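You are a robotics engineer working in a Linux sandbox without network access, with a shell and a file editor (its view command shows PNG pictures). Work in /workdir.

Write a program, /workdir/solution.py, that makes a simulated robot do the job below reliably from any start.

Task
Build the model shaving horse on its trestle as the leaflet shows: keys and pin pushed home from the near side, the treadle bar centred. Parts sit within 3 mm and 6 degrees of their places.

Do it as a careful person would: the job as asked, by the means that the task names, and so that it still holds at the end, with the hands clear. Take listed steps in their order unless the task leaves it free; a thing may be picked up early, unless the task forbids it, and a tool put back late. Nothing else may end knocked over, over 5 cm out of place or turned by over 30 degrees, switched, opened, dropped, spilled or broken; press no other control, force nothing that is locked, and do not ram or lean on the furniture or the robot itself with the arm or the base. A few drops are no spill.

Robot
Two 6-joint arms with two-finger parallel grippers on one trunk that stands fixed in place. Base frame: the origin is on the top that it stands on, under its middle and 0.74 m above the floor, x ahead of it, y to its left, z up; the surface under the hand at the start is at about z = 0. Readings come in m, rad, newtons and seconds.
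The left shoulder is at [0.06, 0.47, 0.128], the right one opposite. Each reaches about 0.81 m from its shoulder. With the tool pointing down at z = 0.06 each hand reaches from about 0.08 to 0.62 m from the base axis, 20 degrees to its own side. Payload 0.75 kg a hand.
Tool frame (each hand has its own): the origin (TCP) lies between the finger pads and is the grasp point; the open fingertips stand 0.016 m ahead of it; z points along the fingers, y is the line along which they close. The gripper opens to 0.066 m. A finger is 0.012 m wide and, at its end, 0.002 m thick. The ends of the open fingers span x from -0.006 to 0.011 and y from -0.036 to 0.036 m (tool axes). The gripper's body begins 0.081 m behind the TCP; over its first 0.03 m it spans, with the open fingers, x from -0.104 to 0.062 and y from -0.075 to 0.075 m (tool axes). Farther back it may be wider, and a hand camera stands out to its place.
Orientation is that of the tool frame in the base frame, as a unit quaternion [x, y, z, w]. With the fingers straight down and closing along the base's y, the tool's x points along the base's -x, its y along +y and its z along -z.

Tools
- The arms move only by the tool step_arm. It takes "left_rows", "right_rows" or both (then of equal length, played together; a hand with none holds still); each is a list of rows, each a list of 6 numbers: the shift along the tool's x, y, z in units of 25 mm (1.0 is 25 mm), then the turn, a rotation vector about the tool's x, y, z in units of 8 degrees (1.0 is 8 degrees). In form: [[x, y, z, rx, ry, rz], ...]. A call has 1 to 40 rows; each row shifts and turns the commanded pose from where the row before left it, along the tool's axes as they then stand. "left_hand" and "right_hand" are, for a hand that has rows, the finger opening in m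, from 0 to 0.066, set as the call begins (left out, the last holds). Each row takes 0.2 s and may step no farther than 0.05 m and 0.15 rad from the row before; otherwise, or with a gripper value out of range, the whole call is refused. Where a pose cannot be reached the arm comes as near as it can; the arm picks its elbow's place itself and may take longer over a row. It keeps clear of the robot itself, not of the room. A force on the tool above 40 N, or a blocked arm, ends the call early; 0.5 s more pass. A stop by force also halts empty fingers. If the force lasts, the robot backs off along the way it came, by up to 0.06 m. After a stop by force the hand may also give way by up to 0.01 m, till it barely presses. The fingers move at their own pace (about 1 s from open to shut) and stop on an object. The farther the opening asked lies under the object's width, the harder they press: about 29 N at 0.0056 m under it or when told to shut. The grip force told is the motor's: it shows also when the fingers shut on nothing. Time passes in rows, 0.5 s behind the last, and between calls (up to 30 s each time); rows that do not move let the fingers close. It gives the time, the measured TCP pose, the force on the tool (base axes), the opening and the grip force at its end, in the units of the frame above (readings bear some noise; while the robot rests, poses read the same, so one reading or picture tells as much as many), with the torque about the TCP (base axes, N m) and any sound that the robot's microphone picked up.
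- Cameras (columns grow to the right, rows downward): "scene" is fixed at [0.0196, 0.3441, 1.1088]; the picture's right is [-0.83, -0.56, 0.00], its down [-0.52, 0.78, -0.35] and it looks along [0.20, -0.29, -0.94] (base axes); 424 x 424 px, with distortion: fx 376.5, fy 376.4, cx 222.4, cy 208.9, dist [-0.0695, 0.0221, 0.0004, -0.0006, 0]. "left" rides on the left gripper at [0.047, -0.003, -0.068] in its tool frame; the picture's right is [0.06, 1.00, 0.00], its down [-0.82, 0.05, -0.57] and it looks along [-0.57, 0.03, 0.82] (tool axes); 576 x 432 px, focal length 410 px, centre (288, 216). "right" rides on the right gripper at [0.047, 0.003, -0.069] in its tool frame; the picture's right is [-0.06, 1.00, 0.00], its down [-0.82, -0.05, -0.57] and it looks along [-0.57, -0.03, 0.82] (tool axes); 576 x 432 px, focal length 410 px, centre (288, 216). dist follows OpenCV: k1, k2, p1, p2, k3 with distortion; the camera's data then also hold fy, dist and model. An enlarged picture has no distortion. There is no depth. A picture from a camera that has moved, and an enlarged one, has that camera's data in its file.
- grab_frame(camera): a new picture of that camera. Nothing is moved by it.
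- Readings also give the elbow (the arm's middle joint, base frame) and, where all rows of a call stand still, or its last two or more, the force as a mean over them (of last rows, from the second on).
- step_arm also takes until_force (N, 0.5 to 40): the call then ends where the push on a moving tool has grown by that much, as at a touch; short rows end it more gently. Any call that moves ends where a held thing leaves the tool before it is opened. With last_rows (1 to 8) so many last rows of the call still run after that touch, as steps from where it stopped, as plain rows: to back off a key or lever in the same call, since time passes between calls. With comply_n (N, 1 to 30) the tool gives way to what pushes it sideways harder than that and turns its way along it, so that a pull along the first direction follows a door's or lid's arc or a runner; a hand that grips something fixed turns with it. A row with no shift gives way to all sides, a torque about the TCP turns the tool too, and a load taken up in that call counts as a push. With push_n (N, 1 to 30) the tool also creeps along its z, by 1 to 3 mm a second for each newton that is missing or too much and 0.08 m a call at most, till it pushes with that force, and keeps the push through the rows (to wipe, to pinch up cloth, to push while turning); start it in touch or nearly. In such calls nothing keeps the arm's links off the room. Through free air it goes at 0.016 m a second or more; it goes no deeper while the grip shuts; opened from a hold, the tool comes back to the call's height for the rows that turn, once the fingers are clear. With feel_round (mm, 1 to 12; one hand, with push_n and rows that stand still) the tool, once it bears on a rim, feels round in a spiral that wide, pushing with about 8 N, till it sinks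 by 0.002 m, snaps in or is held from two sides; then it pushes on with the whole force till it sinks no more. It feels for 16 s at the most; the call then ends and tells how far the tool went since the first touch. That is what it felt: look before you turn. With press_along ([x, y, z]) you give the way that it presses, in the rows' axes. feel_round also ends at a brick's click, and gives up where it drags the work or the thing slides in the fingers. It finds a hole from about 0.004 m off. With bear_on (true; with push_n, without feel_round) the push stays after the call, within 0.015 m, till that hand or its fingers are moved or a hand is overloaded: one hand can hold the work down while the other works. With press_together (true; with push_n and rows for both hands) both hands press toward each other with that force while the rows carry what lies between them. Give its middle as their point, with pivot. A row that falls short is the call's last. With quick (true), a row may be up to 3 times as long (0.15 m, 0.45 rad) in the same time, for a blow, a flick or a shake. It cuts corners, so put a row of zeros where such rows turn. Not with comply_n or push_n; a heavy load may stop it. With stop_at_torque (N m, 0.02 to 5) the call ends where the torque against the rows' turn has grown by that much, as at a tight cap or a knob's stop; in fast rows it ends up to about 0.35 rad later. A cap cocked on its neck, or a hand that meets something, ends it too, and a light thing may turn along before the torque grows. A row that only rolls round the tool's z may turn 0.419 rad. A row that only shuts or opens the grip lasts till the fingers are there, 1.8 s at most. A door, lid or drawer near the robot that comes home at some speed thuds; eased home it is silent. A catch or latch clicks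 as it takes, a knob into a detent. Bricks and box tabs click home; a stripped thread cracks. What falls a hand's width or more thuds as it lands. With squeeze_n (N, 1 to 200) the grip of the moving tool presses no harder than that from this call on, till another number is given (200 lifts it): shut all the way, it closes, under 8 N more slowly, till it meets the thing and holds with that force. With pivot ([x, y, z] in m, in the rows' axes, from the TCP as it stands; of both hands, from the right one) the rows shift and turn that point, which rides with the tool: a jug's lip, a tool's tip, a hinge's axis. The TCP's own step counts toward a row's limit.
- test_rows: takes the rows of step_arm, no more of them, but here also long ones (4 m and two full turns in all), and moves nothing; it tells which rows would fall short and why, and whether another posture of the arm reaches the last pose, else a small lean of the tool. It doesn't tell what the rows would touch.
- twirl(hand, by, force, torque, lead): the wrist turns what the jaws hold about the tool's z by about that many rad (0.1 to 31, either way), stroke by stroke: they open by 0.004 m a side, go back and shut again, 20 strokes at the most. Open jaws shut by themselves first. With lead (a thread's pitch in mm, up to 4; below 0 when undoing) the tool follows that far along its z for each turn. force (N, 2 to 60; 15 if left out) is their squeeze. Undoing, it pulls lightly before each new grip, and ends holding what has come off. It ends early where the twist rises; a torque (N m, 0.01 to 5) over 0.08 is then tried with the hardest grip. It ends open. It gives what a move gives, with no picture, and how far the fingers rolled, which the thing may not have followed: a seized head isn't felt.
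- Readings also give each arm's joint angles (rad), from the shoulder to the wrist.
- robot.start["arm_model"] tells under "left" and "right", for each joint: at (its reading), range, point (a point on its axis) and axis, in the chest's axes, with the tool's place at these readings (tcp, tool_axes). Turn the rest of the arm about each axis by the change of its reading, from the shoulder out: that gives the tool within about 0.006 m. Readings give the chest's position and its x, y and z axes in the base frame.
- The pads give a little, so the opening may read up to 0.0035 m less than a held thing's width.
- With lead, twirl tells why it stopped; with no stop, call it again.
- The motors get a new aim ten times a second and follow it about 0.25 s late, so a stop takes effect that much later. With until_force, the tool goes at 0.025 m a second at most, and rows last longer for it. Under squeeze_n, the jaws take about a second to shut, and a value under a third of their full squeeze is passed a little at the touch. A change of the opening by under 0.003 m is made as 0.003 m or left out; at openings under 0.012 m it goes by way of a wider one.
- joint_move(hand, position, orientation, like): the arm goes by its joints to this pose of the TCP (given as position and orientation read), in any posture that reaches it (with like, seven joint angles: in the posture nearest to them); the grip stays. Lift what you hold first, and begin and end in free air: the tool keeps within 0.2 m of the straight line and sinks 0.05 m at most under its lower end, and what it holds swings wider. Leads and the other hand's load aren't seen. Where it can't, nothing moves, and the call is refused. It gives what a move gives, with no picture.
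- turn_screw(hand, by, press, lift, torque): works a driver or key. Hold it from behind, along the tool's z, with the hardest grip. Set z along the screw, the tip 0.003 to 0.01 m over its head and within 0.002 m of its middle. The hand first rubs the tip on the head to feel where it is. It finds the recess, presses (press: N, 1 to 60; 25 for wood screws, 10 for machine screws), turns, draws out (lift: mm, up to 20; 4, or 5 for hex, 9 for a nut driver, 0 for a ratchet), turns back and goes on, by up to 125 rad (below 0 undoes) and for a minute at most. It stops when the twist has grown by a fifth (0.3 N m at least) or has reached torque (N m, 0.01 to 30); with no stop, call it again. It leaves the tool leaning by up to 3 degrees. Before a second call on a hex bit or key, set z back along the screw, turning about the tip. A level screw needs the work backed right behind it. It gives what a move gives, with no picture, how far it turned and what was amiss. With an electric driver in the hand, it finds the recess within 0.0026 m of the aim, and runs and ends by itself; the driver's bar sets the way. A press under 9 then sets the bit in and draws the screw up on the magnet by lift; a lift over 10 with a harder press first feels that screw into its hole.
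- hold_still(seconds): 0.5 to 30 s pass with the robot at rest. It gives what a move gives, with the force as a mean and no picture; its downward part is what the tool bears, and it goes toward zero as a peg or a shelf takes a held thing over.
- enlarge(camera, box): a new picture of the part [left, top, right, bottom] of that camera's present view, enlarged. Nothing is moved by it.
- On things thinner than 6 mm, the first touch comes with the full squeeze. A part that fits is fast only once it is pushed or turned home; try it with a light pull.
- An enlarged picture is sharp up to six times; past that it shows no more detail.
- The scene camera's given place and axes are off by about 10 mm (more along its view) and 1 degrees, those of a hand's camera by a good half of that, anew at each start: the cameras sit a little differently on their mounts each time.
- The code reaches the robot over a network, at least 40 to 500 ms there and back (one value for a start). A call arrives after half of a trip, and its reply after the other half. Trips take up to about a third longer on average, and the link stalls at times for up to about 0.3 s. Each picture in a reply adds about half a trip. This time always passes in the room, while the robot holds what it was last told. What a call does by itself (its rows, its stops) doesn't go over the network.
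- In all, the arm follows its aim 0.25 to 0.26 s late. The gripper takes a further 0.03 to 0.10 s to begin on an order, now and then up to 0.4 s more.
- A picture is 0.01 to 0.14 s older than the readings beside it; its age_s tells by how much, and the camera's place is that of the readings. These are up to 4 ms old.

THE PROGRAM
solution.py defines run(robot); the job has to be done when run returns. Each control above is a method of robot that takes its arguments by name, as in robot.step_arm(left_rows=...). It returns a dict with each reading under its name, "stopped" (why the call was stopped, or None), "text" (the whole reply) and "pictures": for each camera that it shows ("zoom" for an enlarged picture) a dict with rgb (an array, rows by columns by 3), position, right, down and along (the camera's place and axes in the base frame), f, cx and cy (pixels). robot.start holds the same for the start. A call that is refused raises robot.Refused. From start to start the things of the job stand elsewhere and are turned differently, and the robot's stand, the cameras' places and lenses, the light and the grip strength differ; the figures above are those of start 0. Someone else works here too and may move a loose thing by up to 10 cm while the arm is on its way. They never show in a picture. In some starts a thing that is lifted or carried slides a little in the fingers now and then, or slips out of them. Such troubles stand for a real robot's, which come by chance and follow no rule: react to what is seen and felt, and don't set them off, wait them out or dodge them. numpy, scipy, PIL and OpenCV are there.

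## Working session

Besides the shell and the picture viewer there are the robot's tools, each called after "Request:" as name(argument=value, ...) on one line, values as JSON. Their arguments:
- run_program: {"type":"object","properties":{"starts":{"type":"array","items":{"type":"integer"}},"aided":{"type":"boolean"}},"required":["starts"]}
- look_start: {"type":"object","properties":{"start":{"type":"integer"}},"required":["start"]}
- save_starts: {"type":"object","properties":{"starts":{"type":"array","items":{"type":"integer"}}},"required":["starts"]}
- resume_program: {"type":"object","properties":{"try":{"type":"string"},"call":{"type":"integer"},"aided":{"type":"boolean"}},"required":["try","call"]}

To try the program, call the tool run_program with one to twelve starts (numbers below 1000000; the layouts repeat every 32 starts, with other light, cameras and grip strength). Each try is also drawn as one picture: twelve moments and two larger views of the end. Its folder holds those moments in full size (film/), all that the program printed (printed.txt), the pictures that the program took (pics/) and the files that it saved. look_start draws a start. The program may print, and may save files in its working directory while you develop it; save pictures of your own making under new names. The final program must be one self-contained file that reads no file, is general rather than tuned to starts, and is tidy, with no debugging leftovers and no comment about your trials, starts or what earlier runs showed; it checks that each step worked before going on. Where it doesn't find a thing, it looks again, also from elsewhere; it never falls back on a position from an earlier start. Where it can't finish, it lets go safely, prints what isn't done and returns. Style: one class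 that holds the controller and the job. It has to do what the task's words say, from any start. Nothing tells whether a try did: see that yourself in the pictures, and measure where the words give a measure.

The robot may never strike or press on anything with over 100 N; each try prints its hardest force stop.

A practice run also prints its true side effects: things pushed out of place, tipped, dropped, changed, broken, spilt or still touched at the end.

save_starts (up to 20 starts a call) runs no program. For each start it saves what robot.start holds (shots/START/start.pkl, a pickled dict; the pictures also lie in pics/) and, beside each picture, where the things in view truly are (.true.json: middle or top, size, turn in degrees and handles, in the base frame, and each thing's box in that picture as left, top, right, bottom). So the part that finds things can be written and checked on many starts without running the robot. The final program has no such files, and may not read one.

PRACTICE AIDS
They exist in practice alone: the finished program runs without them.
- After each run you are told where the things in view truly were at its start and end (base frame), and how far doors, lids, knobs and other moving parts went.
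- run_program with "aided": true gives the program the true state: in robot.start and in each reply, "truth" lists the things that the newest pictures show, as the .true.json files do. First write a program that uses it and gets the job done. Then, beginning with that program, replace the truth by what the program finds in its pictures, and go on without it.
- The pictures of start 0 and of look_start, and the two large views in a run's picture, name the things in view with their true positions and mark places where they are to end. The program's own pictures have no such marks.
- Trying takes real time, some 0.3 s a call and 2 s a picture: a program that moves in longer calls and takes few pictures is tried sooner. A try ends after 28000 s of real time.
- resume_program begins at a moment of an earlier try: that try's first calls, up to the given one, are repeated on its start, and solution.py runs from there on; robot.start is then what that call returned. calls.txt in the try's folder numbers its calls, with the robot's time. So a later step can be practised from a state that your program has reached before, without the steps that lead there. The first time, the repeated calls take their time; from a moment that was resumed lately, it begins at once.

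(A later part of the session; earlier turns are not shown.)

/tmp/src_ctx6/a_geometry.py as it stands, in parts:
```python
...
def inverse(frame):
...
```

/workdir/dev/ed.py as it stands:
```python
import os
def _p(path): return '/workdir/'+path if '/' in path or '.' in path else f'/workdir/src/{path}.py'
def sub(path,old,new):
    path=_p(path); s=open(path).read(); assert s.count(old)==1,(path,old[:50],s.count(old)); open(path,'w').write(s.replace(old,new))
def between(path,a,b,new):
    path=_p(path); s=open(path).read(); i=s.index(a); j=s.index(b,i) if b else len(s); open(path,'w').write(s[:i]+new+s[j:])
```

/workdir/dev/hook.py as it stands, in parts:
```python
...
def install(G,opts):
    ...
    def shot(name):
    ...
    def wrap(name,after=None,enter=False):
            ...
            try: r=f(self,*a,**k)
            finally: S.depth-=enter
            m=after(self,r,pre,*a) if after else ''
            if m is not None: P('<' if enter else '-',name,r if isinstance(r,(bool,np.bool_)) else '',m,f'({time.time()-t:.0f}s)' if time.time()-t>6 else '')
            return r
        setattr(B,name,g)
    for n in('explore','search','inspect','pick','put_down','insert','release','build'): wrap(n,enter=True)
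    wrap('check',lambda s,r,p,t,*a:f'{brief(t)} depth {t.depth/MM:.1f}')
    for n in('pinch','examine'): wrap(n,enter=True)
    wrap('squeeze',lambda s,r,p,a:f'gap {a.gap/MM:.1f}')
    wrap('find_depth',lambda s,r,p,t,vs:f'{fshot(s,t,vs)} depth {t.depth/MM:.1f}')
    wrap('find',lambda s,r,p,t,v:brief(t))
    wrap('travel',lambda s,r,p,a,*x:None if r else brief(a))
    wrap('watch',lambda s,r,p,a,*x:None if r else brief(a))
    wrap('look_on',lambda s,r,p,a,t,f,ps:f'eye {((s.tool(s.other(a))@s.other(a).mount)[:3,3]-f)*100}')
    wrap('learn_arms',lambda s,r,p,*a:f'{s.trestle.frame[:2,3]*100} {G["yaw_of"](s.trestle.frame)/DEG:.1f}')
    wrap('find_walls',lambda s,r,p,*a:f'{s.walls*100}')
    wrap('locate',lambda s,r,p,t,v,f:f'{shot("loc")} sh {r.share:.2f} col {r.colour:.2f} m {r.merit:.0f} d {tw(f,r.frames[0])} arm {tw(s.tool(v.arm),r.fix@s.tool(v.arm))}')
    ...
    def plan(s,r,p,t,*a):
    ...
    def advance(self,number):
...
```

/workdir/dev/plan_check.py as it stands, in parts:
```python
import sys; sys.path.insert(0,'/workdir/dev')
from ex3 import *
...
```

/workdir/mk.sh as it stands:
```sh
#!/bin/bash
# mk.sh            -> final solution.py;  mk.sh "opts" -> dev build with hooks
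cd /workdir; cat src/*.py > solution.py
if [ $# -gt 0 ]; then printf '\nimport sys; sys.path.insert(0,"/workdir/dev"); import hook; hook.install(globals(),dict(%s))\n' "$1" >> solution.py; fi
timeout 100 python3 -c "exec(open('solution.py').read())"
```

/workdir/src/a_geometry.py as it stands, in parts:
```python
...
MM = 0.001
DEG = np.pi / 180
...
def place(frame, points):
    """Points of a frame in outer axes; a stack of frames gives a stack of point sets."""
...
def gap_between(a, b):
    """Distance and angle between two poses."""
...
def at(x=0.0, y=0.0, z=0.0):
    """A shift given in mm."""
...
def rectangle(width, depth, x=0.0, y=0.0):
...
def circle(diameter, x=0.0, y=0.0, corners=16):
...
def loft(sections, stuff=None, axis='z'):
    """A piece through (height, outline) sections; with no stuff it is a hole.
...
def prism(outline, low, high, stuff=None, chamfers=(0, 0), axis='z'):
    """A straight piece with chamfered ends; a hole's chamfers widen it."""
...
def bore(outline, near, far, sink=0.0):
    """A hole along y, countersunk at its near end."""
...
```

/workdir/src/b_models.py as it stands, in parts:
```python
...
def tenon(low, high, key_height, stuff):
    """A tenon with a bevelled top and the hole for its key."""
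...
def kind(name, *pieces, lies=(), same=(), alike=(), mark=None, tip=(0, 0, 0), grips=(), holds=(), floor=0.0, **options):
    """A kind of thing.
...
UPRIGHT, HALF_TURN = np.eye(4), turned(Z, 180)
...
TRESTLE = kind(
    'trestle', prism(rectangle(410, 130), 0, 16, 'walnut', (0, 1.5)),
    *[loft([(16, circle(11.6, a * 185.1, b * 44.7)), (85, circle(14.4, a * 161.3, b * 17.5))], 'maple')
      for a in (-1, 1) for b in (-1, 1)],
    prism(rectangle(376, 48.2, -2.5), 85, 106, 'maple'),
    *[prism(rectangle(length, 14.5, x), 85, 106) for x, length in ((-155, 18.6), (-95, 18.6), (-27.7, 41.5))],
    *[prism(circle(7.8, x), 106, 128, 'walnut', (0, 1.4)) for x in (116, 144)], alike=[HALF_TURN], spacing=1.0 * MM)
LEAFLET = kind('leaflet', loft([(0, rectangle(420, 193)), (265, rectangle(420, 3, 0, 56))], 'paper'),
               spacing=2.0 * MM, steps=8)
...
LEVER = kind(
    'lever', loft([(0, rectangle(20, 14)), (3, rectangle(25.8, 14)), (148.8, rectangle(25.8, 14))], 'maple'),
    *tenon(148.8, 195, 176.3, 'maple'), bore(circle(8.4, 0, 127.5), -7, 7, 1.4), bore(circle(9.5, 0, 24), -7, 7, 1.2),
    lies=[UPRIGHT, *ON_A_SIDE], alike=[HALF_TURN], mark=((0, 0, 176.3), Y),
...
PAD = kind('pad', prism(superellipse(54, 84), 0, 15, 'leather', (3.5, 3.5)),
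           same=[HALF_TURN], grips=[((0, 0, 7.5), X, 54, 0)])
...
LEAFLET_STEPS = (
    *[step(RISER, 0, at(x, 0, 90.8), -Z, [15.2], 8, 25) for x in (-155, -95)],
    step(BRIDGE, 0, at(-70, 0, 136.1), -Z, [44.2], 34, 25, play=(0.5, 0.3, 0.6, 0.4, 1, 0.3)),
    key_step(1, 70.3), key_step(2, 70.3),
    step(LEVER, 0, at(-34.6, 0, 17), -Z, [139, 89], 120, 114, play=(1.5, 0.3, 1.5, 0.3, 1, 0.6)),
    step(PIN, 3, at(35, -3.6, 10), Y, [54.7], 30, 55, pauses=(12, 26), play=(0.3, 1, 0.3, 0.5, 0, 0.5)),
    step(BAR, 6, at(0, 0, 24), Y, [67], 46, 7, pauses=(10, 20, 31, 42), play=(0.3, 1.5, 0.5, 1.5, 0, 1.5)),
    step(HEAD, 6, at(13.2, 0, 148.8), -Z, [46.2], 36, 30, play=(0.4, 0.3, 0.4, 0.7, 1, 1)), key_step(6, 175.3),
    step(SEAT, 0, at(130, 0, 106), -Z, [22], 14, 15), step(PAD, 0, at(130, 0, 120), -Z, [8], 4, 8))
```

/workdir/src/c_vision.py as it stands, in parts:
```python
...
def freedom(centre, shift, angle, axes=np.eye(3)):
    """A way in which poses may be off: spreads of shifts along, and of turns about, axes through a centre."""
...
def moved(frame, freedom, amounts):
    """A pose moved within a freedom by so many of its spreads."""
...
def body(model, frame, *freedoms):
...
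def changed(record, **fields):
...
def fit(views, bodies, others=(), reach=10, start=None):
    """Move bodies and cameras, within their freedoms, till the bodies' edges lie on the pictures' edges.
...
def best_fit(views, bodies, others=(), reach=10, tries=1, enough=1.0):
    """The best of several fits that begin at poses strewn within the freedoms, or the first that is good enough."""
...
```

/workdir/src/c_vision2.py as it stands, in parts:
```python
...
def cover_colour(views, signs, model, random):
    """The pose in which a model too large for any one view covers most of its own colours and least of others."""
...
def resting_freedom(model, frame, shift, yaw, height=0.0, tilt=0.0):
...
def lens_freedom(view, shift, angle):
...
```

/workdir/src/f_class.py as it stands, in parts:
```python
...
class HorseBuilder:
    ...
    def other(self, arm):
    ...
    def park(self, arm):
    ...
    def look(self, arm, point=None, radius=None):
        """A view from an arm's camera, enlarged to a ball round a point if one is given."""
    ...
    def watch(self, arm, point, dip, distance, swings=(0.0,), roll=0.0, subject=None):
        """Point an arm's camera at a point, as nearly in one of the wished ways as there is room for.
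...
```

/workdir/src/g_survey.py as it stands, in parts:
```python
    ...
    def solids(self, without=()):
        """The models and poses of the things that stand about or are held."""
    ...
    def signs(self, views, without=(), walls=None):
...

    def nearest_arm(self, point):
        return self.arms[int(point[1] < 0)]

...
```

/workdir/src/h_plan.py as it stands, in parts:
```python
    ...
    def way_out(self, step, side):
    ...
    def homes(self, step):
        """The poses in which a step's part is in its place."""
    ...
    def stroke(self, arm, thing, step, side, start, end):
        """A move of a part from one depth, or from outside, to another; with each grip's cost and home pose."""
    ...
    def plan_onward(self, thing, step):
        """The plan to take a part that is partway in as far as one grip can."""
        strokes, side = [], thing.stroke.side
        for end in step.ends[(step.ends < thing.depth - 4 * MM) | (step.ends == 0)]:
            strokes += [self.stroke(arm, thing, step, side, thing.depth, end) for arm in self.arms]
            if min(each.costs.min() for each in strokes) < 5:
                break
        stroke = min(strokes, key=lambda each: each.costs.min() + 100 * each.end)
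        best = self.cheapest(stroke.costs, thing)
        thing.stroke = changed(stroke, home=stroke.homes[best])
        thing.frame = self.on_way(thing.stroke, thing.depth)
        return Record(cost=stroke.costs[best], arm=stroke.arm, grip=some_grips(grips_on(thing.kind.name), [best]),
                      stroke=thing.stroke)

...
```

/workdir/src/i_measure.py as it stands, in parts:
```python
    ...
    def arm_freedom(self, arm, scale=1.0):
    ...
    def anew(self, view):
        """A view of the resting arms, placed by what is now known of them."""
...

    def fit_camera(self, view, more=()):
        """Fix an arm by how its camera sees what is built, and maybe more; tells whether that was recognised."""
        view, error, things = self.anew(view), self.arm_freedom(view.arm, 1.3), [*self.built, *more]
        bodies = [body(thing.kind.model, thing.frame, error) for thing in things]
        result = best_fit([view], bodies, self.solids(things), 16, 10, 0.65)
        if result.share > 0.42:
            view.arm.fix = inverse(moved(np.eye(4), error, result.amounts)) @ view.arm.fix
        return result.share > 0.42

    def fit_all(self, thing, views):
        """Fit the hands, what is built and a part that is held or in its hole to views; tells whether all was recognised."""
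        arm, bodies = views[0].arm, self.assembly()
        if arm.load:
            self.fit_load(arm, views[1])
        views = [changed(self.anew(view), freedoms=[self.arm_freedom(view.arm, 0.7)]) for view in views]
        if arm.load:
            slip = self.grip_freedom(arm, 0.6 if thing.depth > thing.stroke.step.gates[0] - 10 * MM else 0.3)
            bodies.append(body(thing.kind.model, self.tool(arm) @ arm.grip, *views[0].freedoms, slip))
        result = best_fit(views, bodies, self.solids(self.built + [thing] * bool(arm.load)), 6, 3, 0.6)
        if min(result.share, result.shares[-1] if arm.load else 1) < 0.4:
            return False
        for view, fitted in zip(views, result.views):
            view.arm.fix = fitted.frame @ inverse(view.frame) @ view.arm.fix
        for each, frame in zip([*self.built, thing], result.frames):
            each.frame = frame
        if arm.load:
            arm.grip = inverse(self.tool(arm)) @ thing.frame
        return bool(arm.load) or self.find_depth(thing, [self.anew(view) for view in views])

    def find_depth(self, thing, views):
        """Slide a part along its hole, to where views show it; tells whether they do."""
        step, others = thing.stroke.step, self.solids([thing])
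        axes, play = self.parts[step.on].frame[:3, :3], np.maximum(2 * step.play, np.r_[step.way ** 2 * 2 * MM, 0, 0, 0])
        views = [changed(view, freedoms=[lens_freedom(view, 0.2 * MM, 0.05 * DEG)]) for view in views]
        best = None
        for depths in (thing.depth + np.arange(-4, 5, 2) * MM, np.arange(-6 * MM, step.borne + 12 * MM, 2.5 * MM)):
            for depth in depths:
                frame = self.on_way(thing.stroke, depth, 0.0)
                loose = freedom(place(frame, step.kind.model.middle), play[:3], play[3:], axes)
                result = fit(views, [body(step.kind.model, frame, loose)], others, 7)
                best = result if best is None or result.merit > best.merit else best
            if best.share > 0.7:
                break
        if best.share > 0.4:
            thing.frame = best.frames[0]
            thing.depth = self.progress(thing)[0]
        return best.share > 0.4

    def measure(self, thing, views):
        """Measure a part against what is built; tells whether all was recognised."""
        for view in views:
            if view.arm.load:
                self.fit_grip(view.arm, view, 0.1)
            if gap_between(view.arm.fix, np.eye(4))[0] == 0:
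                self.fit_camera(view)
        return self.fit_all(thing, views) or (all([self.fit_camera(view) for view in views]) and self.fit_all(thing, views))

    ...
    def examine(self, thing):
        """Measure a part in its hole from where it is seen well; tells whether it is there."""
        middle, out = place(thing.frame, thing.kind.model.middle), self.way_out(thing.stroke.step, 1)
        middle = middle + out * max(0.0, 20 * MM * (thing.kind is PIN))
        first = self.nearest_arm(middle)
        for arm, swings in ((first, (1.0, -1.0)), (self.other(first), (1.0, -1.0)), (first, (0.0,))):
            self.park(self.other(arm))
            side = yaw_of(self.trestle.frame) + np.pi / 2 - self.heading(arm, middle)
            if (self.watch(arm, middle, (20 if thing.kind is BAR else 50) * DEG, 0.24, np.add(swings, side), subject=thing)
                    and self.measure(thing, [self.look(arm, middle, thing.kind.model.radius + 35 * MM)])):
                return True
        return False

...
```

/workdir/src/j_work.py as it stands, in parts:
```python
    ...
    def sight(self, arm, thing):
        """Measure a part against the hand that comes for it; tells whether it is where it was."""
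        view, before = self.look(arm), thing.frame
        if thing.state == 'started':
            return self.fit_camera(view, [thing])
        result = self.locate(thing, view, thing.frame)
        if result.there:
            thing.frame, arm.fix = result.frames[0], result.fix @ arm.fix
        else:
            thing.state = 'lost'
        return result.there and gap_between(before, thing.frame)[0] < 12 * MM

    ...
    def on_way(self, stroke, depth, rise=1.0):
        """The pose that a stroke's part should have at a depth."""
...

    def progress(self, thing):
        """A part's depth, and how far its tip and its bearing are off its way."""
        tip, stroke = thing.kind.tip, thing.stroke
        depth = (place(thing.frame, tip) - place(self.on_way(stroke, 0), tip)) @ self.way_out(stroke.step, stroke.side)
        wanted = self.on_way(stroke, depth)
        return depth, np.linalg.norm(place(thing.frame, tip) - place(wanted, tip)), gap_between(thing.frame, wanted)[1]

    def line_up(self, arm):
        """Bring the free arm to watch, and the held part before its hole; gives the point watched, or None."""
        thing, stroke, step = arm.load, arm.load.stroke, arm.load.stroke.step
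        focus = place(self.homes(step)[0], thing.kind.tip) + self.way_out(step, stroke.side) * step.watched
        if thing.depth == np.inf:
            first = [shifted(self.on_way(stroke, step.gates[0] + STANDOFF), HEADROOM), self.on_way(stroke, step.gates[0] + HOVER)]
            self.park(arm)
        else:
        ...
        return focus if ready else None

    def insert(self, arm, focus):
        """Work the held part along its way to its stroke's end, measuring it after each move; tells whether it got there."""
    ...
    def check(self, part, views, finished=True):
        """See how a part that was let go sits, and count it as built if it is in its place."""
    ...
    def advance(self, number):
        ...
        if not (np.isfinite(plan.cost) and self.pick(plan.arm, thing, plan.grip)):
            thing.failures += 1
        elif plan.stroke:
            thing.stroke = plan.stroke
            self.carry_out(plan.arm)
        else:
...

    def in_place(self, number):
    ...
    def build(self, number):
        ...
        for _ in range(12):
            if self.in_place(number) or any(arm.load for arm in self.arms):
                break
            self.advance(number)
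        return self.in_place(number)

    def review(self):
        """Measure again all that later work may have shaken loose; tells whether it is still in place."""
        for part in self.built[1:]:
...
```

View /tmp/m.png

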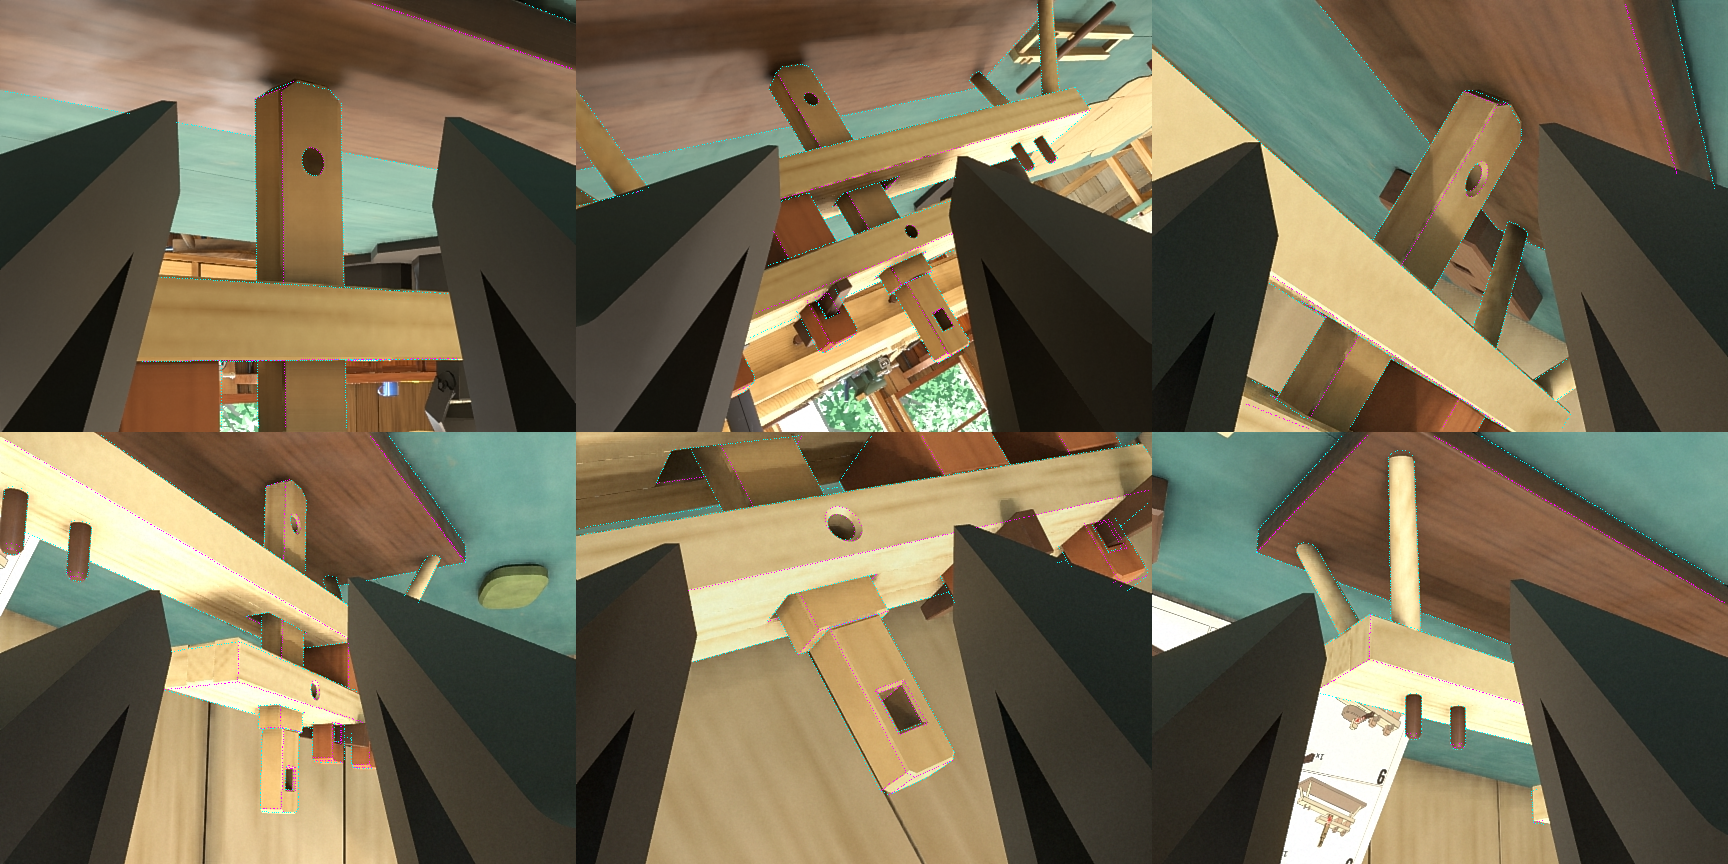

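```bash
cd /workdir && cat > /tmp/e.py <<'E'
import sys; sys.path.insert(0,'/workdir/dev')
from ed import *
between('b_models',"    'trestle', prism(","LEAFLET = kind(",'''    'trestle', prism(rectangle(409, 129.5), 1, 16.7, 'walnut'),
    *[loft([(16.7, circle(11.6, a * 184.7, b * 44.7)), (85.5, circle(14.2, a * 161.3, b * 17.2))], 'maple')
      for a in (-1, 1) for b in (-1, 1)],
    prism(rectangle(376, 48.2, -2.6), 85.5, 106.8, 'maple'),
    *[prism(rectangle(length, 14.5, x), 85.5, 106.8) for x, length in ((-155, 18.6), (-95, 18.6), (-27.8, 42))],
    *[prism(circle(7.7, x), 106.8, 128.2, 'walnut', (0, 1.4)) for x in (116, 144)], alike=[HALF_TURN], spacing=1.0 * MM)
''')
sub('b_models',"loft([(0, rectangle(20, 14)), (3, rectangle(25.8, 14)), (148.8, rectangle(25.8, 14))], 'maple'),","loft([(0, rectangle(15.5, 14)), (4, rectangle(25.3, 14)), (149, rectangle(25.3, 14))], 'maple'),")
sub('b_models',"*tenon(148.8, 195, 176.3, 'maple'), bore(circle(8.4, 0, 127.5), -7, 7, 1.4), bore(circle(9.5, 0, 24), -7, 7, 1.2),","*tenon(149, 195, 176.3, 'maple'), bore(circle(8.4, 0, 128), -7, 7, 1.4), bore(circle(9.3, 0, 25.2), -7, 7, 1.4),")
sub('b_models',"-Z, [15.2], 8, 25)","-Z, [16], 8, 25)")
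sub('b_models',"at(-70, 0, 136.1), -Z, [44.2], 34, 25, play=(0.5, 0.3, 0.6, 0.4, 1, 0.3))","at(-70, 0, 136.4), -Z, [44.2], 34, 25, play=(0.5, 0.3, 0.6, 0.4, 1, 0.3))")
sub('b_models',"at(-34.6, 0, 17), -Z, [139, 89], 120, 114, play=(1.5, 0.3, 1.5, 0.3, 1, 0.6))","at(-34.6, 0, 18.2), -Z, [138, 88.6], 120, 114, play=(1.5, 0.3, 0.7, 0.3, 1, 0.6))")
sub('b_models',"at(0, 0, 24), Y, [67], 46, 7, pauses=(10, 20, 31, 42), play=(0.3, 1.5, 0.5, 1.5, 0, 1.5))","at(0, 0, 25.2), Y, [67], 46, 7, pauses=(10, 20, 31, 41), play=(0.3, 1.5, 0.4, 2, 0, 2))")
sub('b_models',"at(13.2, 0, 148.8), -Z, [46.2]","at(13.2, 0, 149), -Z, [46]")
sub('b_models',"at(130, 0, 106), -Z, [22], 14, 15), step(PAD, 0, at(130, 0, 120), -Z, [8], 4, 8))","at(130, 0, 106.8), -Z, [21.5], 14, 15), step(PAD, 0, at(130, 0, 120.8), -Z, [7.5], 4, 8))")
between('i_measure',"    def fit_camera(","    def fit_all(",'''    def hole_freedom(self, thing):
        """How a part that was let go in its hole may be off its way."""
        step = thing.stroke.step
        play = np.maximum(2 * step.play, np.r_[step.way ** 2 * 2 * MM, 0, 0, 0])
        return freedom(place(self.on_way(thing.stroke, 0), step.kind.model.middle), play[:3], play[3:],
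                       self.parts[step.on].frame[:3, :3])

    def fit_camera(self, view, part=None):
        """Fix an arm by how its camera sees what is built, and maybe a part in its hole; tells whether that was recognised."""
        view, error = self.anew(view), self.arm_freedom(view.arm, 1.3)
        bodies = [body(thing.kind.model, thing.frame, error) for thing in self.built]
        if part:
            bodies.append(body(part.kind.model, part.frame, error, self.hole_freedom(part)))
        result = best_fit([view], bodies, self.solids([*self.built, part]), 16, 10, 0.65)
        if result.share > 0.42:
            fix = inverse(moved(np.eye(4), error, result.amounts[:6]))
            view.arm.fix = fix @ view.arm.fix
            if part:
                part.frame = fix @ result.frames[-1]
        return result.share > 0.42

''')
between('i_measure',"    def find_depth(","    def measure(",'''    def find_depth(self, thing, views):
        """Slide a part along its hole, to where views show it; tells whether they do."""
        step, others, loose = thing.stroke.step, self.solids([thing]), self.hole_freedom(thing)
        views = [changed(view, freedoms=[lens_freedom(view, 0.2 * MM, 0.05 * DEG)]) for view in views]

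        def held_at(depth):
            return [body(step.kind.model, self.on_way(thing.stroke, depth, 0.0), loose)]

        def credit(result):
            doubt = min(abs(self.depth_of(thing.stroke, result.frames[0]) - thing.depth) / (4 * MM), 3)
            return result.hits.sum() * (1 - 0.45 / max(result.share, 0.1)) - 0.25 * result.amounts @ result.amounts - doubt

        first = best_fit(views, held_at(thing.depth), others, 14, 8, 0.75)
        start = first.amounts * np.r_[np.ones(len(first.amounts) - 6), step.way == 0, 1, 1, 1]
        best = max([first] + [fit(views, held_at(depth), others, 7, start)
                              for depth in np.arange(-6 * MM, step.borne + 10 * MM, 2.5 * MM)], key=credit)
        if best.share > 0.45:
            thing.frame, thing.depth = best.frames[0], self.depth_of(thing.stroke, best.frames[0])
        return best.share > 0.45

''')
between('j_work',"    def progress(","    def line_up(",'''    def depth_of(self, stroke, frame):
        tip = stroke.step.kind.tip
        return (place(frame, tip) - place(self.on_way(stroke, 0), tip)) @ self.way_out(stroke.step, stroke.side)

    def progress(self, thing):
        """A part's depth, and how far its tip and its bearing are off its way."""
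        depth, tip = self.depth_of(thing.stroke, thing.frame), thing.kind.tip
        wanted = self.on_way(thing.stroke, depth)
        return depth, np.linalg.norm(place(thing.frame, tip) - place(wanted, tip)), gap_between(thing.frame, wanted)[1]

''')
sub('j_work',"self.fit_camera(view, [thing])","self.fit_camera(view, thing)")
sub('h_plan',"""        thing.stroke = changed(stroke, home=stroke.homes[best])
        thing.frame = self.on_way(thing.stroke, thing.depth)
""","""        thing.frame = thing.frame @ inverse(step.kind.same[thing.stroke.home]) @ step.kind.same[stroke.homes[best]]
        thing.stroke = changed(stroke, home=stroke.homes[best])
""")
sub('j_work',"""            thing.failures += 1
        elif plan.stroke:""","""            thing.failures += 1
            if thing.state == 'started':
                self.check(thing, None)
        elif plan.stroke:""")
sub('i_measure',"""        first = self.nearest_arm(middle)
        for arm, swings in ((first, (1.0, -1.0)), (self.other(first), (1.0, -1.0)), (first, (0.0,))):
            self.park(self.other(arm))
""","""        first = self.arms[(int(middle[1] < 0) + thing.failures) % 2]
        for arm, swings in ((first, (1.0, -1.0)), (self.other(first), (1.0, -1.0)), (first, (0.0,))):
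            if arm is not first:
                self.find_trestle()
            self.park(self.other(arm))
""")
sub('g_survey',"    def nearest_arm(",'''    def find_trestle(self):
        """Measure anew where the trestle stands, with all that is on it; tells whether it was recognised."""
        before, riders = self.trestle.frame, [thing for thing in self.things if thing.state in ('built', 'started')]
        views = []
        for arm in self.arms:
            self.park(self.other(arm))
            if not arm.load and self.watch(arm, place(before, TRESTLE.model.middle), 60 * DEG, 0.42):
                views.append(changed(self.look(arm), freedoms=[self.arm_freedom(arm, 0.6)]))
        for attempt in range(2 * bool(views)):
            start = cover_colour(views, self.signs(views, riders), TRESTLE.model, self.random) if attempt else before
            start = start if start[:3, 0] @ before[:3, 0] > 0 else start @ HALF_TURN
            loose = resting_freedom(TRESTLE.model, start, 10 * MM, 3 * DEG)
            bodies = [body(thing.kind.model, start @ inverse(before) @ thing.frame, loose) for thing in self.built]
            result = best_fit(views, bodies, self.solids(riders), 14, 15, 0.68)
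            if result.share > 0.58:
                for thing in riders:
                    thing.frame = result.frames[0] @ inverse(before) @ thing.frame
                return True
        return False

    def nearest_arm(''')
sub('j_work',"""            if self.in_place(number) or any(arm.load for arm in self.arms):
                break
            self.advance(number)
""","""            if self.in_place(number) or any(arm.load for arm in self.arms):
                break
            troubles = sum(thing.failures for thing in self.things)
            self.advance(number)
            if sum(thing.failures for thing in self.things) > troubles:
                self.find_trestle()
""")
sub('dev/hook.py',"for n in('pinch','examine'): wrap(n,enter=True)","for n in('pinch','examine'): wrap(n,enter=True)\n    wrap('find_trestle',lambda s,r,p:f'{shot(\"tre\")} sh {S.last.share:.2f} {s.trestle.frame[:2,3]*100} {G[\"yaw_of\"](s.trestle.frame)/DEG:.1f}')")
E
python /tmp/e.py; grep -n "freedoms = list" src/c_vision.py; cat src/c_vision2.py
```

```text
132:    freedoms = list({id(each): each for item in [*views, *bodies] for each in item.freedoms}.values())


# ---------------------------------------------------------------- finding things by colour and outline

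# Each stuff's colour against the table's, in the terms of log_colours, and its spreads.
STUFFS = {'table': ((0, 0, -0.1), (0.05, 0.04, 0.4)), 'maple': ((0.29, -0.25, 0.4), (0.045, 0.07, 0.38)),
          'cherry': ((0.53, -0.36, -0.2), (0.05, 0.08, 0.38)), 'walnut': ((0.47, -0.15, -0.45), (0.05, 0.075, 0.33)),
          'brass': ((0, -0.8, 0.15), (0.11, 0.25, 0.4)), 'leather': ((0, -0.37, 0.05), (0.04, 0.05, 0.25)),
          'dark': ((0.33, -0.08, -0.95), (0.04, 0.09, 0.35)), 'paper': ((0.35, -0.03, 0.6), (0.035, 0.06, 0.3))}


def log_colours(view):
    """Each pixel's purpleness, blueness and brightness; the first hardly changes with the light."""
    red, green, blue = cv2.split(np.log(cv2.GaussianBlur(view.rgb.astype(np.float32), (0, 0), 0.8) + 6))
    return cv2.merge([red - green + 0.7 * (blue - green), blue - green, green])


def table_colour(views):
    """The colour of the table, which is the greenest large surface in some views."""
    colours = np.concatenate([log_colours(view)[::6, ::6].reshape(-1, 3) for view in views])
    return np.median(colours[colours[:, 0] < np.percentile(colours[:, 0], 10) + 0.1], 0)


def stuff_shares(view, table):
    """How likely each pixel is to show each stuff."""
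    channels = cv2.split(log_colours(view) - np.float32(table))
    odds = {stuff: np.exp(-0.5 * sum(((channel - m) / s) ** 2 for channel, m, s in zip(channels, mean, spread)))
            / float(np.prod(spread)) for stuff, (mean, spread) in STUFFS.items()}
    total = sum(odds.values()) + 1
    return {stuff: each / total for stuff, each in odds.items()}


def scaled(view, scale, corner=(0, 0), size=None):
    """The lens of a view's picture when it is scaled and then cut from a corner."""
    return changed(view, focal=view.focal * scale, centre=(view.centre + 0.5) * scale - 0.5 - corner,
                   size=view.size * scale if size is None else size)


def sketch(view, model, frame):
    """A picture of a model in which each pixel holds the number of its stuff, from one on."""
    canvas = np.zeros(view.size[::-1], np.uint8)
    for piece in model.pieces:
        pixels, depth = project(view, place(frame, piece.rings.reshape(-1, 3)))
        if piece.stuff and depth.max() > 0.02:
            cv2.fillConvexPoly(canvas, cv2.convexHull(np.int32(np.clip(pixels, -30000, 30000) * 16)),
                               1 + list(STUFFS).index(piece.stuff), shift=4)
    return canvas


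def grown(mask, by):
    return cv2.dilate(mask.astype(np.uint8), cv2.getStructuringElement(cv2.MORPH_ELLIPSE, (2 * by + 1,) * 2)) > 0


def ground_points(view):
    """Where each pixel's ray meets the table's plane."""
    return point_at(view, np.mgrid[:view.size[0], :view.size[1]].T, 0.0)


def evidence(view, solids, limits):
    """For each stuff, where a view shows it and where another; left out is what solids cover or lies off limits."""
    ground = ground_points(view)[..., :2]
    covered = np.any((ground < limits[0]) | (ground > limits[1]), -1)
    for model, frame in [*solids, *view.blockers]:
        covered |= sketch(view, model, frame) > 0
    free = np.float32(~grown(covered, 3))
    shares = {stuff: share * free for stuff, share in stuff_shares(view, view.arm.table).items() if stuff != 'dark'}
    known = sum(shares.values())
    return {stuff: cv2.merge([share, known - share]) for stuff, share in shares.items()}


def patches_of(view, signs, kind):
    """The middles of the patches in a view that could be part of a thing of some kind."""
    _, _, stats, middles = cv2.connectedComponentsWithStats(np.uint8(signs[kind.stuff][..., 0] > 0.5))
    points = point_at(view, middles[1:], 0.012)
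    areas = stats[1:, cv2.CC_STAT_AREA] * (project(view, points)[1] / view.focal) ** 2
    whole = np.prod(np.sort(np.ptp(kind.model.corners, axis=0))[1:])
    return points[(areas > 0.06 * whole) & (areas < 3 * whole)]


def match_outline(view, signs, model, frames, slack):
    """Slide a model's outline, in each of some poses at one place, over a view's evidence.

    Gives for each pose the share of its area that is borne out, and where it then stands.
    """
    middle = place(frames, model.middle[None])[:, 0].mean(0)
    pixel, depth = project(view, middle)
    scale = min(1.0, 30 * depth / (model.radius * view.focal))
    half, slide = 44, int(slack * view.focal * scale / depth) + 1
    corner = np.round((pixel + 0.5) * scale) - half
    small = scaled(view, scale, corner, (2 * half, 2 * half))
    cut = np.c_[np.eye(2), slide - corner]
    patches = {stuff: cv2.warpAffine(cv2.resize(signs[stuff], None, fx=scale, fy=scale, interpolation=cv2.INTER_AREA),
                                     cut, (2 * (half + slide),) * 2) for stuff in model.stuffs}
    own = sum(patch[..., 0] for patch in patches.values())
    results = []
    for frame in frames:
        drawn = sketch(small, model, frame)
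        scores = -0.7 * cv2.matchTemplate(own, np.float32(grown(drawn, 4) & ~grown(drawn, 1)), cv2.TM_CCORR)
        for stuff, patch in patches.items():
            scores += cv2.matchTemplate(patch[..., 0] - patch[..., 1],
                                        np.float32(drawn == 1 + list(STUFFS).index(stuff)), cv2.TM_CCORR)
        _, score, _, where = cv2.minMaxLoc(scores)
        start = place(frame, model.middle)
        end = point_at(view, project(view, start)[0] + (np.array(where) - slide) / scale, start[2])
        results.append((score / max(np.count_nonzero(drawn), 1), shifted(frame, end - start)))
    return results


def turned_about_middle(model, frame, angles):
    middle = place(frame, model.middle)
    return pose(middle, spin(Z, angles)) @ shifted(frame, -middle)


def best_outline(view, signs, model, frame, slack):
    """The score and pose of the best match of a model near a pose, however it is turned about the upright."""
    for swing, step in ((180, 9), (18, 6), (6, 2)):
        frames = turned_about_middle(model, frame, np.arange(-swing, swing + 1, step) * DEG)
        score, frame = max(match_outline(view, signs, model, frames, slack), key=lambda result: result[0])
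        slack *= 0.4
    return score, frame


def agreement(views_and_signs, model, frame):
    """How far the colours in some views bear out a model at a pose, from -1 to 1."""
    score, area = 0.0, 0.0
    for view, sign in views_and_signs:
        drawn = sketch(view, model, frame)
        ring = grown(drawn, 7) & ~grown(drawn, 3)
        for stuff in model.stuffs:
            inside = sign[stuff][drawn == 1 + list(STUFFS).index(stuff)].sum(0)
            score += inside[0] - inside[1] - 0.7 * sign[stuff][ring, 0].sum()
            area += inside.sum()
    return score / (area + 60)


def cover_colour(views, signs, model, random):
    """The pose in which a model too large for any one view covers most of its own colours and least of others."""
    small = [scaled(view, 1 / 8, size=view.size // 8) for view in views]
    gains = [cv2.resize(sum(sign[stuff][..., 0] for stuff in model.stuffs) - sign['table'] @ np.float32([1, 0.25]),
                        view.size, interpolation=cv2.INTER_AREA) for view, sign in zip(small, signs)]

    def gain(place_and_yaw):
        frame = flat_pose(*place_and_yaw)
        return sum(each[sketch(view, model, frame) > 0].sum() for view, each in zip(small, gains))

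    spots = np.concatenate([point_at(view, np.argwhere(each.T > np.min([0.5, each.max() - 1e-6])), model.middle[2])
                            for view, each in zip(small, gains)])
    tries = np.c_[random.choice(spots[:, :2], 300), random.uniform(-np.pi, np.pi, 300)]
    for spread in 0.6 ** np.arange(7):
        best = np.array(sorted(tries, key=gain)[-5:])
        tries = np.r_[best, np.repeat(best, 10, 0) + spread * random.normal(0, (0.05, 0.08, 0.5), (50, 3))]
    return flat_pose(*best[-1])


def resting_freedom(model, frame, shift, yaw, height=0.0, tilt=0.0):
    return freedom(place(frame, model.middle), [shift, shift, height], [tilt, tilt, yaw])


def lens_freedom(view, shift, angle):
    return freedom(view.frame[:3, 3], shift, angle)
```

```bash
cd /workdir && ./mk.sh "upto=99" && python -c "import ast;ast.parse(open('solution.py').read())"
```

```text
(no output)
```

Request:
run_program(starts=[96,97,98,101], aided=true)

```text
start 96: the program ran to its end; ended at 4828 s after 2595 calls; force stops 5, the hardest at 41 N; side effects: none; picture: runs/032_start96/film.png
truly, at the start (base frame, m): model trestle middle [0.34, 0.033, 0.064], turned -94.0 degrees; cherry riser middle [0.429, 0.502, 0.045], turned 5.0 degrees; cherry riser middle [0.548, 0.142, 0.045], turned 131.0 degrees; slotted bridge middle [0.318, 0.433, 0.01], turned -103.0 degrees; maple lever middle [0.513, 0.342, 0.105], turned -88.0 degrees; walnut horse head middle [0.377, -0.287, 0.011], turned -72.0 degrees; brass pivot pin middle [0.195, -0.229, 0.016], turned -81.0 degrees; walnut treadle bar middle [0.204, -0.27, 0.016], turned -81.0 degrees; tapered walnut key middle [0.211, -0.312, 0.017], turned -81.0 degrees; tapered walnut key middle [0.217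, -0.353, 0.017], turned -81.0 degrees; tapered walnut key middle [0.464, -0.316, 0.005], turned 96.0 degrees; cherry seat board middle [0.342, -0.429, 0.007], turned -8.0 degrees; green leather seat pad middle [0.086, 0.279, 0.008], turned 148.0 degrees; pin rest middle [0.211, -0.312, 0.007], turned -81.0 degrees; slotted block middle [0.51, 0.402, 0.012], turned -88.0 degrees; leaflet middle [0.641, -0.135, 0.133], turned -92.0 degrees
truly, at the end (base frame, m): model trestle middle [0.34, 0.032, 0.064], turned -94.0 degrees; cherry riser middle [0.35, 0.186, 0.136], turned -93.0 degrees; cherry riser middle [0.346, 0.127, 0.136], turned -93.0 degrees; slotted bridge middle [0.345, 0.102, 0.147], turned -93.0 degrees; maple lever middle [0.342, 0.066, 0.116], turned -94.0 degrees; walnut horse head middle [0.377, -0.287, 0.011], turned -72.0 degrees; brass pivot pin middle [0.339, 0.067, 0.146], turned -93.0 degrees; walnut treadle bar middle [0.498, -0.354, 0.004], turned 168.0 degrees; tapered walnut key middle [0.21, -0.312, 0.017], turned -81.0 degrees; tapered walnut key middle [0.343, 0.127, 0.162], turned -92.0 degrees; tapered walnut key middle [0.111, 0.215, 0.005], turned -101.0 degrees; cherry seat board middle [0.342, -0.429, 0.007], turned -8.0 degrees; green leather seat pad middle [0.086, 0.279, 0.008], turned 148.0 degrees; pin rest middle [0.21, -0.312, 0.007], turned -81.0 degrees; slotted block middle [0.51, 0.402, 0.012], turned -88.0 degrees; paint carton middle [0.319, -0.655, 0.01], turned -86.0 degrees
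truly, parts that move: tan card box left front ear turns from 90 (shut) to 0 (open) degrees: -0 at the start, -0 to -0 on the way, -0 at the end; tan card box inner wall turns from 90 (shut) to 0 (open) degrees: -0 at the start, -0 to -0 on the way, -0 at the end; tan card box wall top turns from 90 (shut) to 0 (open) degrees: -0 at the start, -0 to -0 on the way, -0 at the end; tan card box front wall turns from 90 (shut) to 0 (open) degrees: -0 at the start, -0 to -0 on the way, -0 at the end
Not in place: treadle bar, head, key, seat, pad.

start 97: the program ran to its end; ended at 1353 s after 781 calls; force stops 0; side effects: none; picture: runs/032_start97/film.png
truly, at the start (base frame, m): model trestle middle [0.353, 0.033, 0.064], turned -94.0 degrees; cherry riser middle [0.583, 0.315, 0.045], turned 92.0 degrees; cherry riser middle [0.625, 0.397, 0.045], turned 83.0 degrees; slotted bridge middle [0.283, 0.464, 0.01], turned -90.0 degrees; maple lever middle [0.391, 0.346, 0.105], turned -84.0 degrees; walnut horse head middle [0.459, -0.24, 0.011], turned -1.0 degrees; brass pivot pin middle [0.338, -0.221, 0.016], turned -92.0 degrees; walnut treadle bar middle [0.34, -0.263, 0.016], turned -92.0 degrees; tapered walnut key middle [0.227, -0.292, 0.005], turned 68.0 degrees; tapered walnut key middle [0.441, -0.473, 0.005], turned 116.0 degrees; tapered walnut key middle [0.149, -0.342, 0.005], turned 118.0 degrees; cherry seat board middle [0.452, -0.393, 0.007], turned -177.0 degrees; green leather seat pad middle [0.095, 0.291, 0.008], turned -31.0 degrees; slotted block middle [0.384, 0.406, 0.012], turned -84.0 degrees; pin rest middle [0.338, -0.305, 0.007], turned -92.0 degrees; leaflet middle [0.634, -0.104, 0.133], turned -86.0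 degrees
truly, at the end (base frame, m): model trestle middle [0.353, 0.033, 0.064], turned -94.0 degrees; cherry riser middle [0.364, 0.186, 0.137], turned -94.0 degrees; cherry riser middle [0.36, 0.126, 0.137], turned -94.0 degrees; slotted bridge middle [0.359, 0.1, 0.146], turned -94.0 degrees; maple lever middle [0.391, 0.346, 0.105], turned -84.0 degrees; walnut horse head middle [0.459, -0.24, 0.011], turned -1.0 degrees; brass pivot pin middle [0.338, -0.221, 0.016], turned -92.0 degrees; walnut treadle bar middle [0.34, -0.263, 0.016], turned -92.0 degrees; tapered walnut key middle [0.227, -0.292, 0.005], turned 68.0 degrees; tapered walnut key middle [0.149, -0.342, 0.005], turned 118.0 degrees; cherry seat board middle [0.452, -0.393, 0.007], turned -177.0 degrees; green leather seat pad middle [0.095, 0.291, 0.008], turned -31.0 degrees; slotted block middle [0.384, 0.406, 0.012], turned -84.0 degrees; pin rest middle [0.338, -0.305, 0.007], turned -92.0 degrees; paint carton middle [0.319, -0.655, 0.01], turned -86.0 degrees; tan card box left front ear middle [0.243, -0.666, 0.002], turned to -0.0 degrees (shut 90.0, open 0.0)
truly, parts that move: tan card box inner wall turns from 90 (shut) to 0 (open) degrees: -0 at the start, -0 to -0 on the way, -0 at the end; tan card box left front ear turns from 90 (shut) to 0 (open) degrees: -0 at the start, -0 to -0 on the way, -0 at the end
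Not in place: bridge, key, key, lever, pin, treadle bar, head, key, seat, pad.

start 98: the program did not end by itself; ended at 250 s after 81 calls; force stops 0; side effects: sh riser is still touched; picture: runs/032_start98/film.png
truly, at the start (base frame, m): model trestle middle [0.367, 0.035, 0.064], turned -90.0 degrees; cherry riser middle [0.551, 0.147, 0.045], turned -36.0 degrees; cherry riser middle [0.403, 0.314, 0.045], turned 166.0 degrees; slotted bridge middle [0.285, 0.381, 0.01], turned -62.0 degrees; maple lever middle [0.482, 0.32, 0.105], turned -81.0 degrees; walnut horse head middle [0.46, -0.232, 0.011], turned -105.0 degrees; brass pivot pin middle [0.344, -0.215, 0.016], turned -89.0 degrees; walnut treadle bar middle [0.347, -0.257, 0.016], turned -89.0 degrees; tapered walnut key middle [0.156, -0.291, 0.005], turned -89.0 degrees; tapered walnut key middle [0.438, -0.419, 0.005], turned -27.0 degrees; tapered walnut key middle [0.267, -0.422, 0.005], turned 145.0 degrees; cherry seat board middle [0.44, -0.337, 0.007], turned 100.0 degrees; green leather seat pad middle [0.182, 0.106, 0.008], turned -140.0 degrees; pin rest middle [0.348, -0.299, 0.007], turned -89.0 degrees; leaflet middle [0.635, -0.128, 0.133], turned -90.0 degrees; slotted block middle [0.473, 0.379, 0.012], turned -81.0 degrees
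truly, at the end (base frame, m): model trestle middle [0.367, 0.035, 0.064], turned -90.0 degrees; cherry riser middle [0.335, 0.377, 0.303], turned -21.0 degrees; cherry riser middle [0.403, 0.314, 0.045], turned 166.0 degrees; slotted bridge middle [0.285, 0.381, 0.01], turned -62.0 degrees; maple lever middle [0.482, 0.32, 0.105], turned -81.0 degrees; walnut horse head middle [0.46, -0.232, 0.011], turned -105.0 degrees; brass pivot pin middle [0.344, -0.215, 0.016], turned -89.0 degrees; walnut treadle bar middle [0.347, -0.257, 0.016], turned -89.0 degrees; tapered walnut key middle [0.156, -0.291, 0.005], turned -89.0 degrees; tapered walnut key middle [0.438, -0.419, 0.005], turned -27.0 degrees; tapered walnut key middle [0.267, -0.422, 0.005], turned 145.0 degrees; cherry seat board middle [0.44, -0.337, 0.007], turned 100.0 degrees; green leather seat pad middle [0.182, 0.106, 0.008], turned -140.0 degrees; pin rest middle [0.348, -0.299, 0.007], turned -89.0 degrees; slotted block middle [0.473, 0.379, 0.012], turned -81.0 degrees; paint carton middle [0.319, -0.655, 0.01], turned -86.0 degrees
truly, parts that move: tan card box left front ear turns from 90 (shut) to 0 (open) degrees: -0 at the start, -0 to -0 on the way, -0 at the end

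start 101: the program ran to its end; ended at 1993 s after 1236 calls; force stops 1, the hardest at 55 N; side effects: none; picture: runs/032_start101/film.png
truly, at the start (base frame, m): model trestle middle [0.317, -0.015, 0.064], turned -90.0 degrees; cherry riser middle [0.549, 0.055, 0.045], turned -26.0 degrees; cherry riser middle [0.497, 0.246, 0.045], turned 174.0 degrees; slotted bridge middle [0.287, 0.33, 0.01], turned -90.0 degrees; maple lever middle [0.362, 0.304, 0.105], turned -93.0 degrees; walnut horse head middle [0.164, -0.207, 0.011], turned 74.0 degrees; brass pivot pin middle [0.279, -0.271, 0.016], turned -90.0 degrees; walnut treadle bar middle [0.282, -0.313, 0.016], turned -90.0 degrees; tapered walnut key middle [0.126, -0.301, 0.005], turned 113.0 degrees; tapered walnut key middle [0.409, -0.307, 0.005], turned 78.0 degrees; tapered walnut key middle [0.207, -0.421, 0.005], turned 177.0 degrees; cherry seat board middle [0.419, -0.441, 0.007], turned 23.0 degrees; green leather seat pad middle [0.069, 0.192, 0.008], turned -84.0 degrees; pin rest middle [0.282, -0.355, 0.007], turned -90.0 degrees; leaflet middle [0.585, -0.201, 0.133], turned -90.0 degrees; slotted block middle [0.365, 0.364, 0.012], turned -93.0 degrees
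truly, at the end (base frame, m): model trestle middle [0.326, -0.009, 0.064], turned -91.0 degrees; cherry riser middle [0.329, 0.084, 0.137], turned -91.0 degrees; cherry riser middle [0.33, 0.144, 0.137], turned -91.0 degrees; slotted bridge middle [0.329, 0.058, 0.146], turned -91.0 degrees; maple lever middle [0.384, 0.339, 0.105], turned -47.0 degrees; walnut horse head middle [0.164, -0.207, 0.011], turned 74.0 degrees; brass pivot pin middle [0.279, -0.271, 0.016], turned -90.0 degrees; walnut treadle bar middle [0.282, -0.313, 0.016], turned -90.0 degrees; tapered walnut key middle [0.126, -0.301, 0.005], turned 113.0 degrees; tapered walnut key middle [0.409, -0.307, 0.005], turned 78.0 degrees; tapered walnut key middle [0.207, -0.421, 0.005], turned 177.0 degrees; cherry seat board middle [0.419, -0.441, 0.007], turned 23.0 degrees; green leather seat pad middle [0.069, 0.192, 0.008], turned -84.0 degrees; slotted block middle [0.352, 0.379, 0.012], turned -47.0 degrees; pin rest middle [0.282, -0.355, 0.007], turned -90.0 degrees; leaflet middle [0.585, -0.201, 0.133], turned -90.0 degrees
Not in place: bridge, key, key, lever, pin, treadle bar, head, key, seat, pad.
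```

```bash
cd /workdir; cat lg ov tr; free -m; nproc; for s in 96 97 98 101; do echo == $s; tail -3 runs/032_start$s/log.txt | cut -c1-150; cat runs/032_start$s/printed.txt | tail -5; done; dmesg 2>/dev/null | tail -3; cat /sys/fs/cgroup/memory.max /sys/fs/cgroup/memory.peak /sys/fs/cgroup/memory.events 2>/dev/null
```

```text
#!/bin/bash
# lg run from to [pattern]
awk -v a=$2 -v b=$3 '{n=substr($1,2)+0; if(n>=a&&n<=b)print}' /workdir/runs/$1*/log.txt | grep -E "${4:-.}" | sed -E 's/^\[([0-9]+) [0-9]+s\] */\1 /; s/ True//; s/ +/ /g; s/\[ /[/g; s/ \]/]/g; s/- //; s/progress //; s/fit_all/A/; s/hits //' | cut -c1-${W:-130}
#!/bin/bash
# ov run cols n1 n2 ... -> /tmp/m.png
cd /workdir; python3 - "$@" <<'P'
import sys,glob,cv2,numpy as np
run,cols=sys.argv[1],int(sys.argv[2]); ims=[]
for n in sys.argv[3:]:
    side=n[-1] if n[-1] in 'ab' else ''; n=n.rstrip('ab')
    i=cv2.imread(glob.glob(f'runs/{run}*/ov/{int(n):03d}_*')[0])
    if side: i=i[:,:576] if side=='a' else i[:,576:]
    i=np.ascontiguousarray(i); cv2.putText(i,n,(3,16),0,0.55,(0,255,255),2); ims.append(i)
w=max(i.shape[1] for i in ims); h=max(i.shape[0] for i in ims)
W=np.zeros((h*((len(ims)+cols-1)//cols),w*cols,3),np.uint8)
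for k,i in enumerate(ims): W[k//cols*h:k//cols*h+i.shape[0],k%cols*w:k%cols*w+i.shape[1]]=i
cv2.imwrite('/tmp/m.png',W)
P
#!/usr/bin/env python3
import sys,glob,pickle,numpy as np
np.set_printoptions(precision=1,suppress=True)
fs=sorted(glob.glob(f'/workdir/runs/{sys.argv[1]}*/truth*.pkl'),key=lambda f:int(f.split('truth')[-1][:-4]))
for f in fs:
    n=int(f.split('truth')[-1][:-4])
    if len(sys.argv)>2 and not int(sys.argv[2])<=n<=int(sys.argv[3]): continue
    d=pickle.load(open(f,'rb')); d=d['things'] if isinstance(d,dict) else d
    T=[t for t in d if t['name']=='model trestle']
    if not T: continue
    c=np.array(T[0]['centre']); a=np.radians(T[0]['yaw']); R=np.array([[np.cos(a),np.sin(a),0],[-np.sin(a),np.cos(a),0],[0,0,1]]); c[2]=0
    out=[]
    for t in d:
        p=R@(np.array(t['centre'])-c)*1000
        if t is not T[0] and abs(p[0])<200 and abs(p[1])<70: out.append(f"{t['name'].split()[-1]}{p.round()}{(t['yaw']-T[0]['yaw']+180)%360-180:.0f}/{t['tilt']}".replace('. ',' ').replace('.]',']').replace('  ',' '))
    print(n,c[:2]*1000,T[0]['yaw'],*out)
               total        used        free      shared  buff/cache   available
Mem:            3984         336        3590          13         283        3647
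Swap:              0           0           0
2
== 96
[2593 3280s]  - find_trestle True #447 sh 0.67 [34.1  3.1] -94.1 (10s)
[2593 3280s] < build False  (1778s)
[2595 3282s] END
Not in place: treadle bar, head, key, seat, pad.
== 97
[779 977s]  - check  bridge:started@[36.8 10.5 13.7] depth 5.2 
[779 977s] < build False  (566s)
[781 979s] END
Not in place: bridge, key, key, lever, pin, treadle bar, head, key, seat, pad.
== 98
[79 226s]   - glide True L by [ 0.  0. 40.] left [ 0.4 -0.2  0.2][-0.1 -0.   0. ] 
[80 227s]   - fit_grip  sh 0.74 gap 13.2 [ 0.4 -0.2 -0.3][0.3 0.2 0.2]#6 
[80 227s]  < pick True  (14s)
== 101
[1234 1389s]  - check  bridge:started@[32.3  7.6 13.6] depth 3.0 
[1234 1389s] < build False  (1027s)
[1236 1392s] END
Not in place: bridge, key, key, lever, pin, treadle bar, head, key, seat, pad.
```

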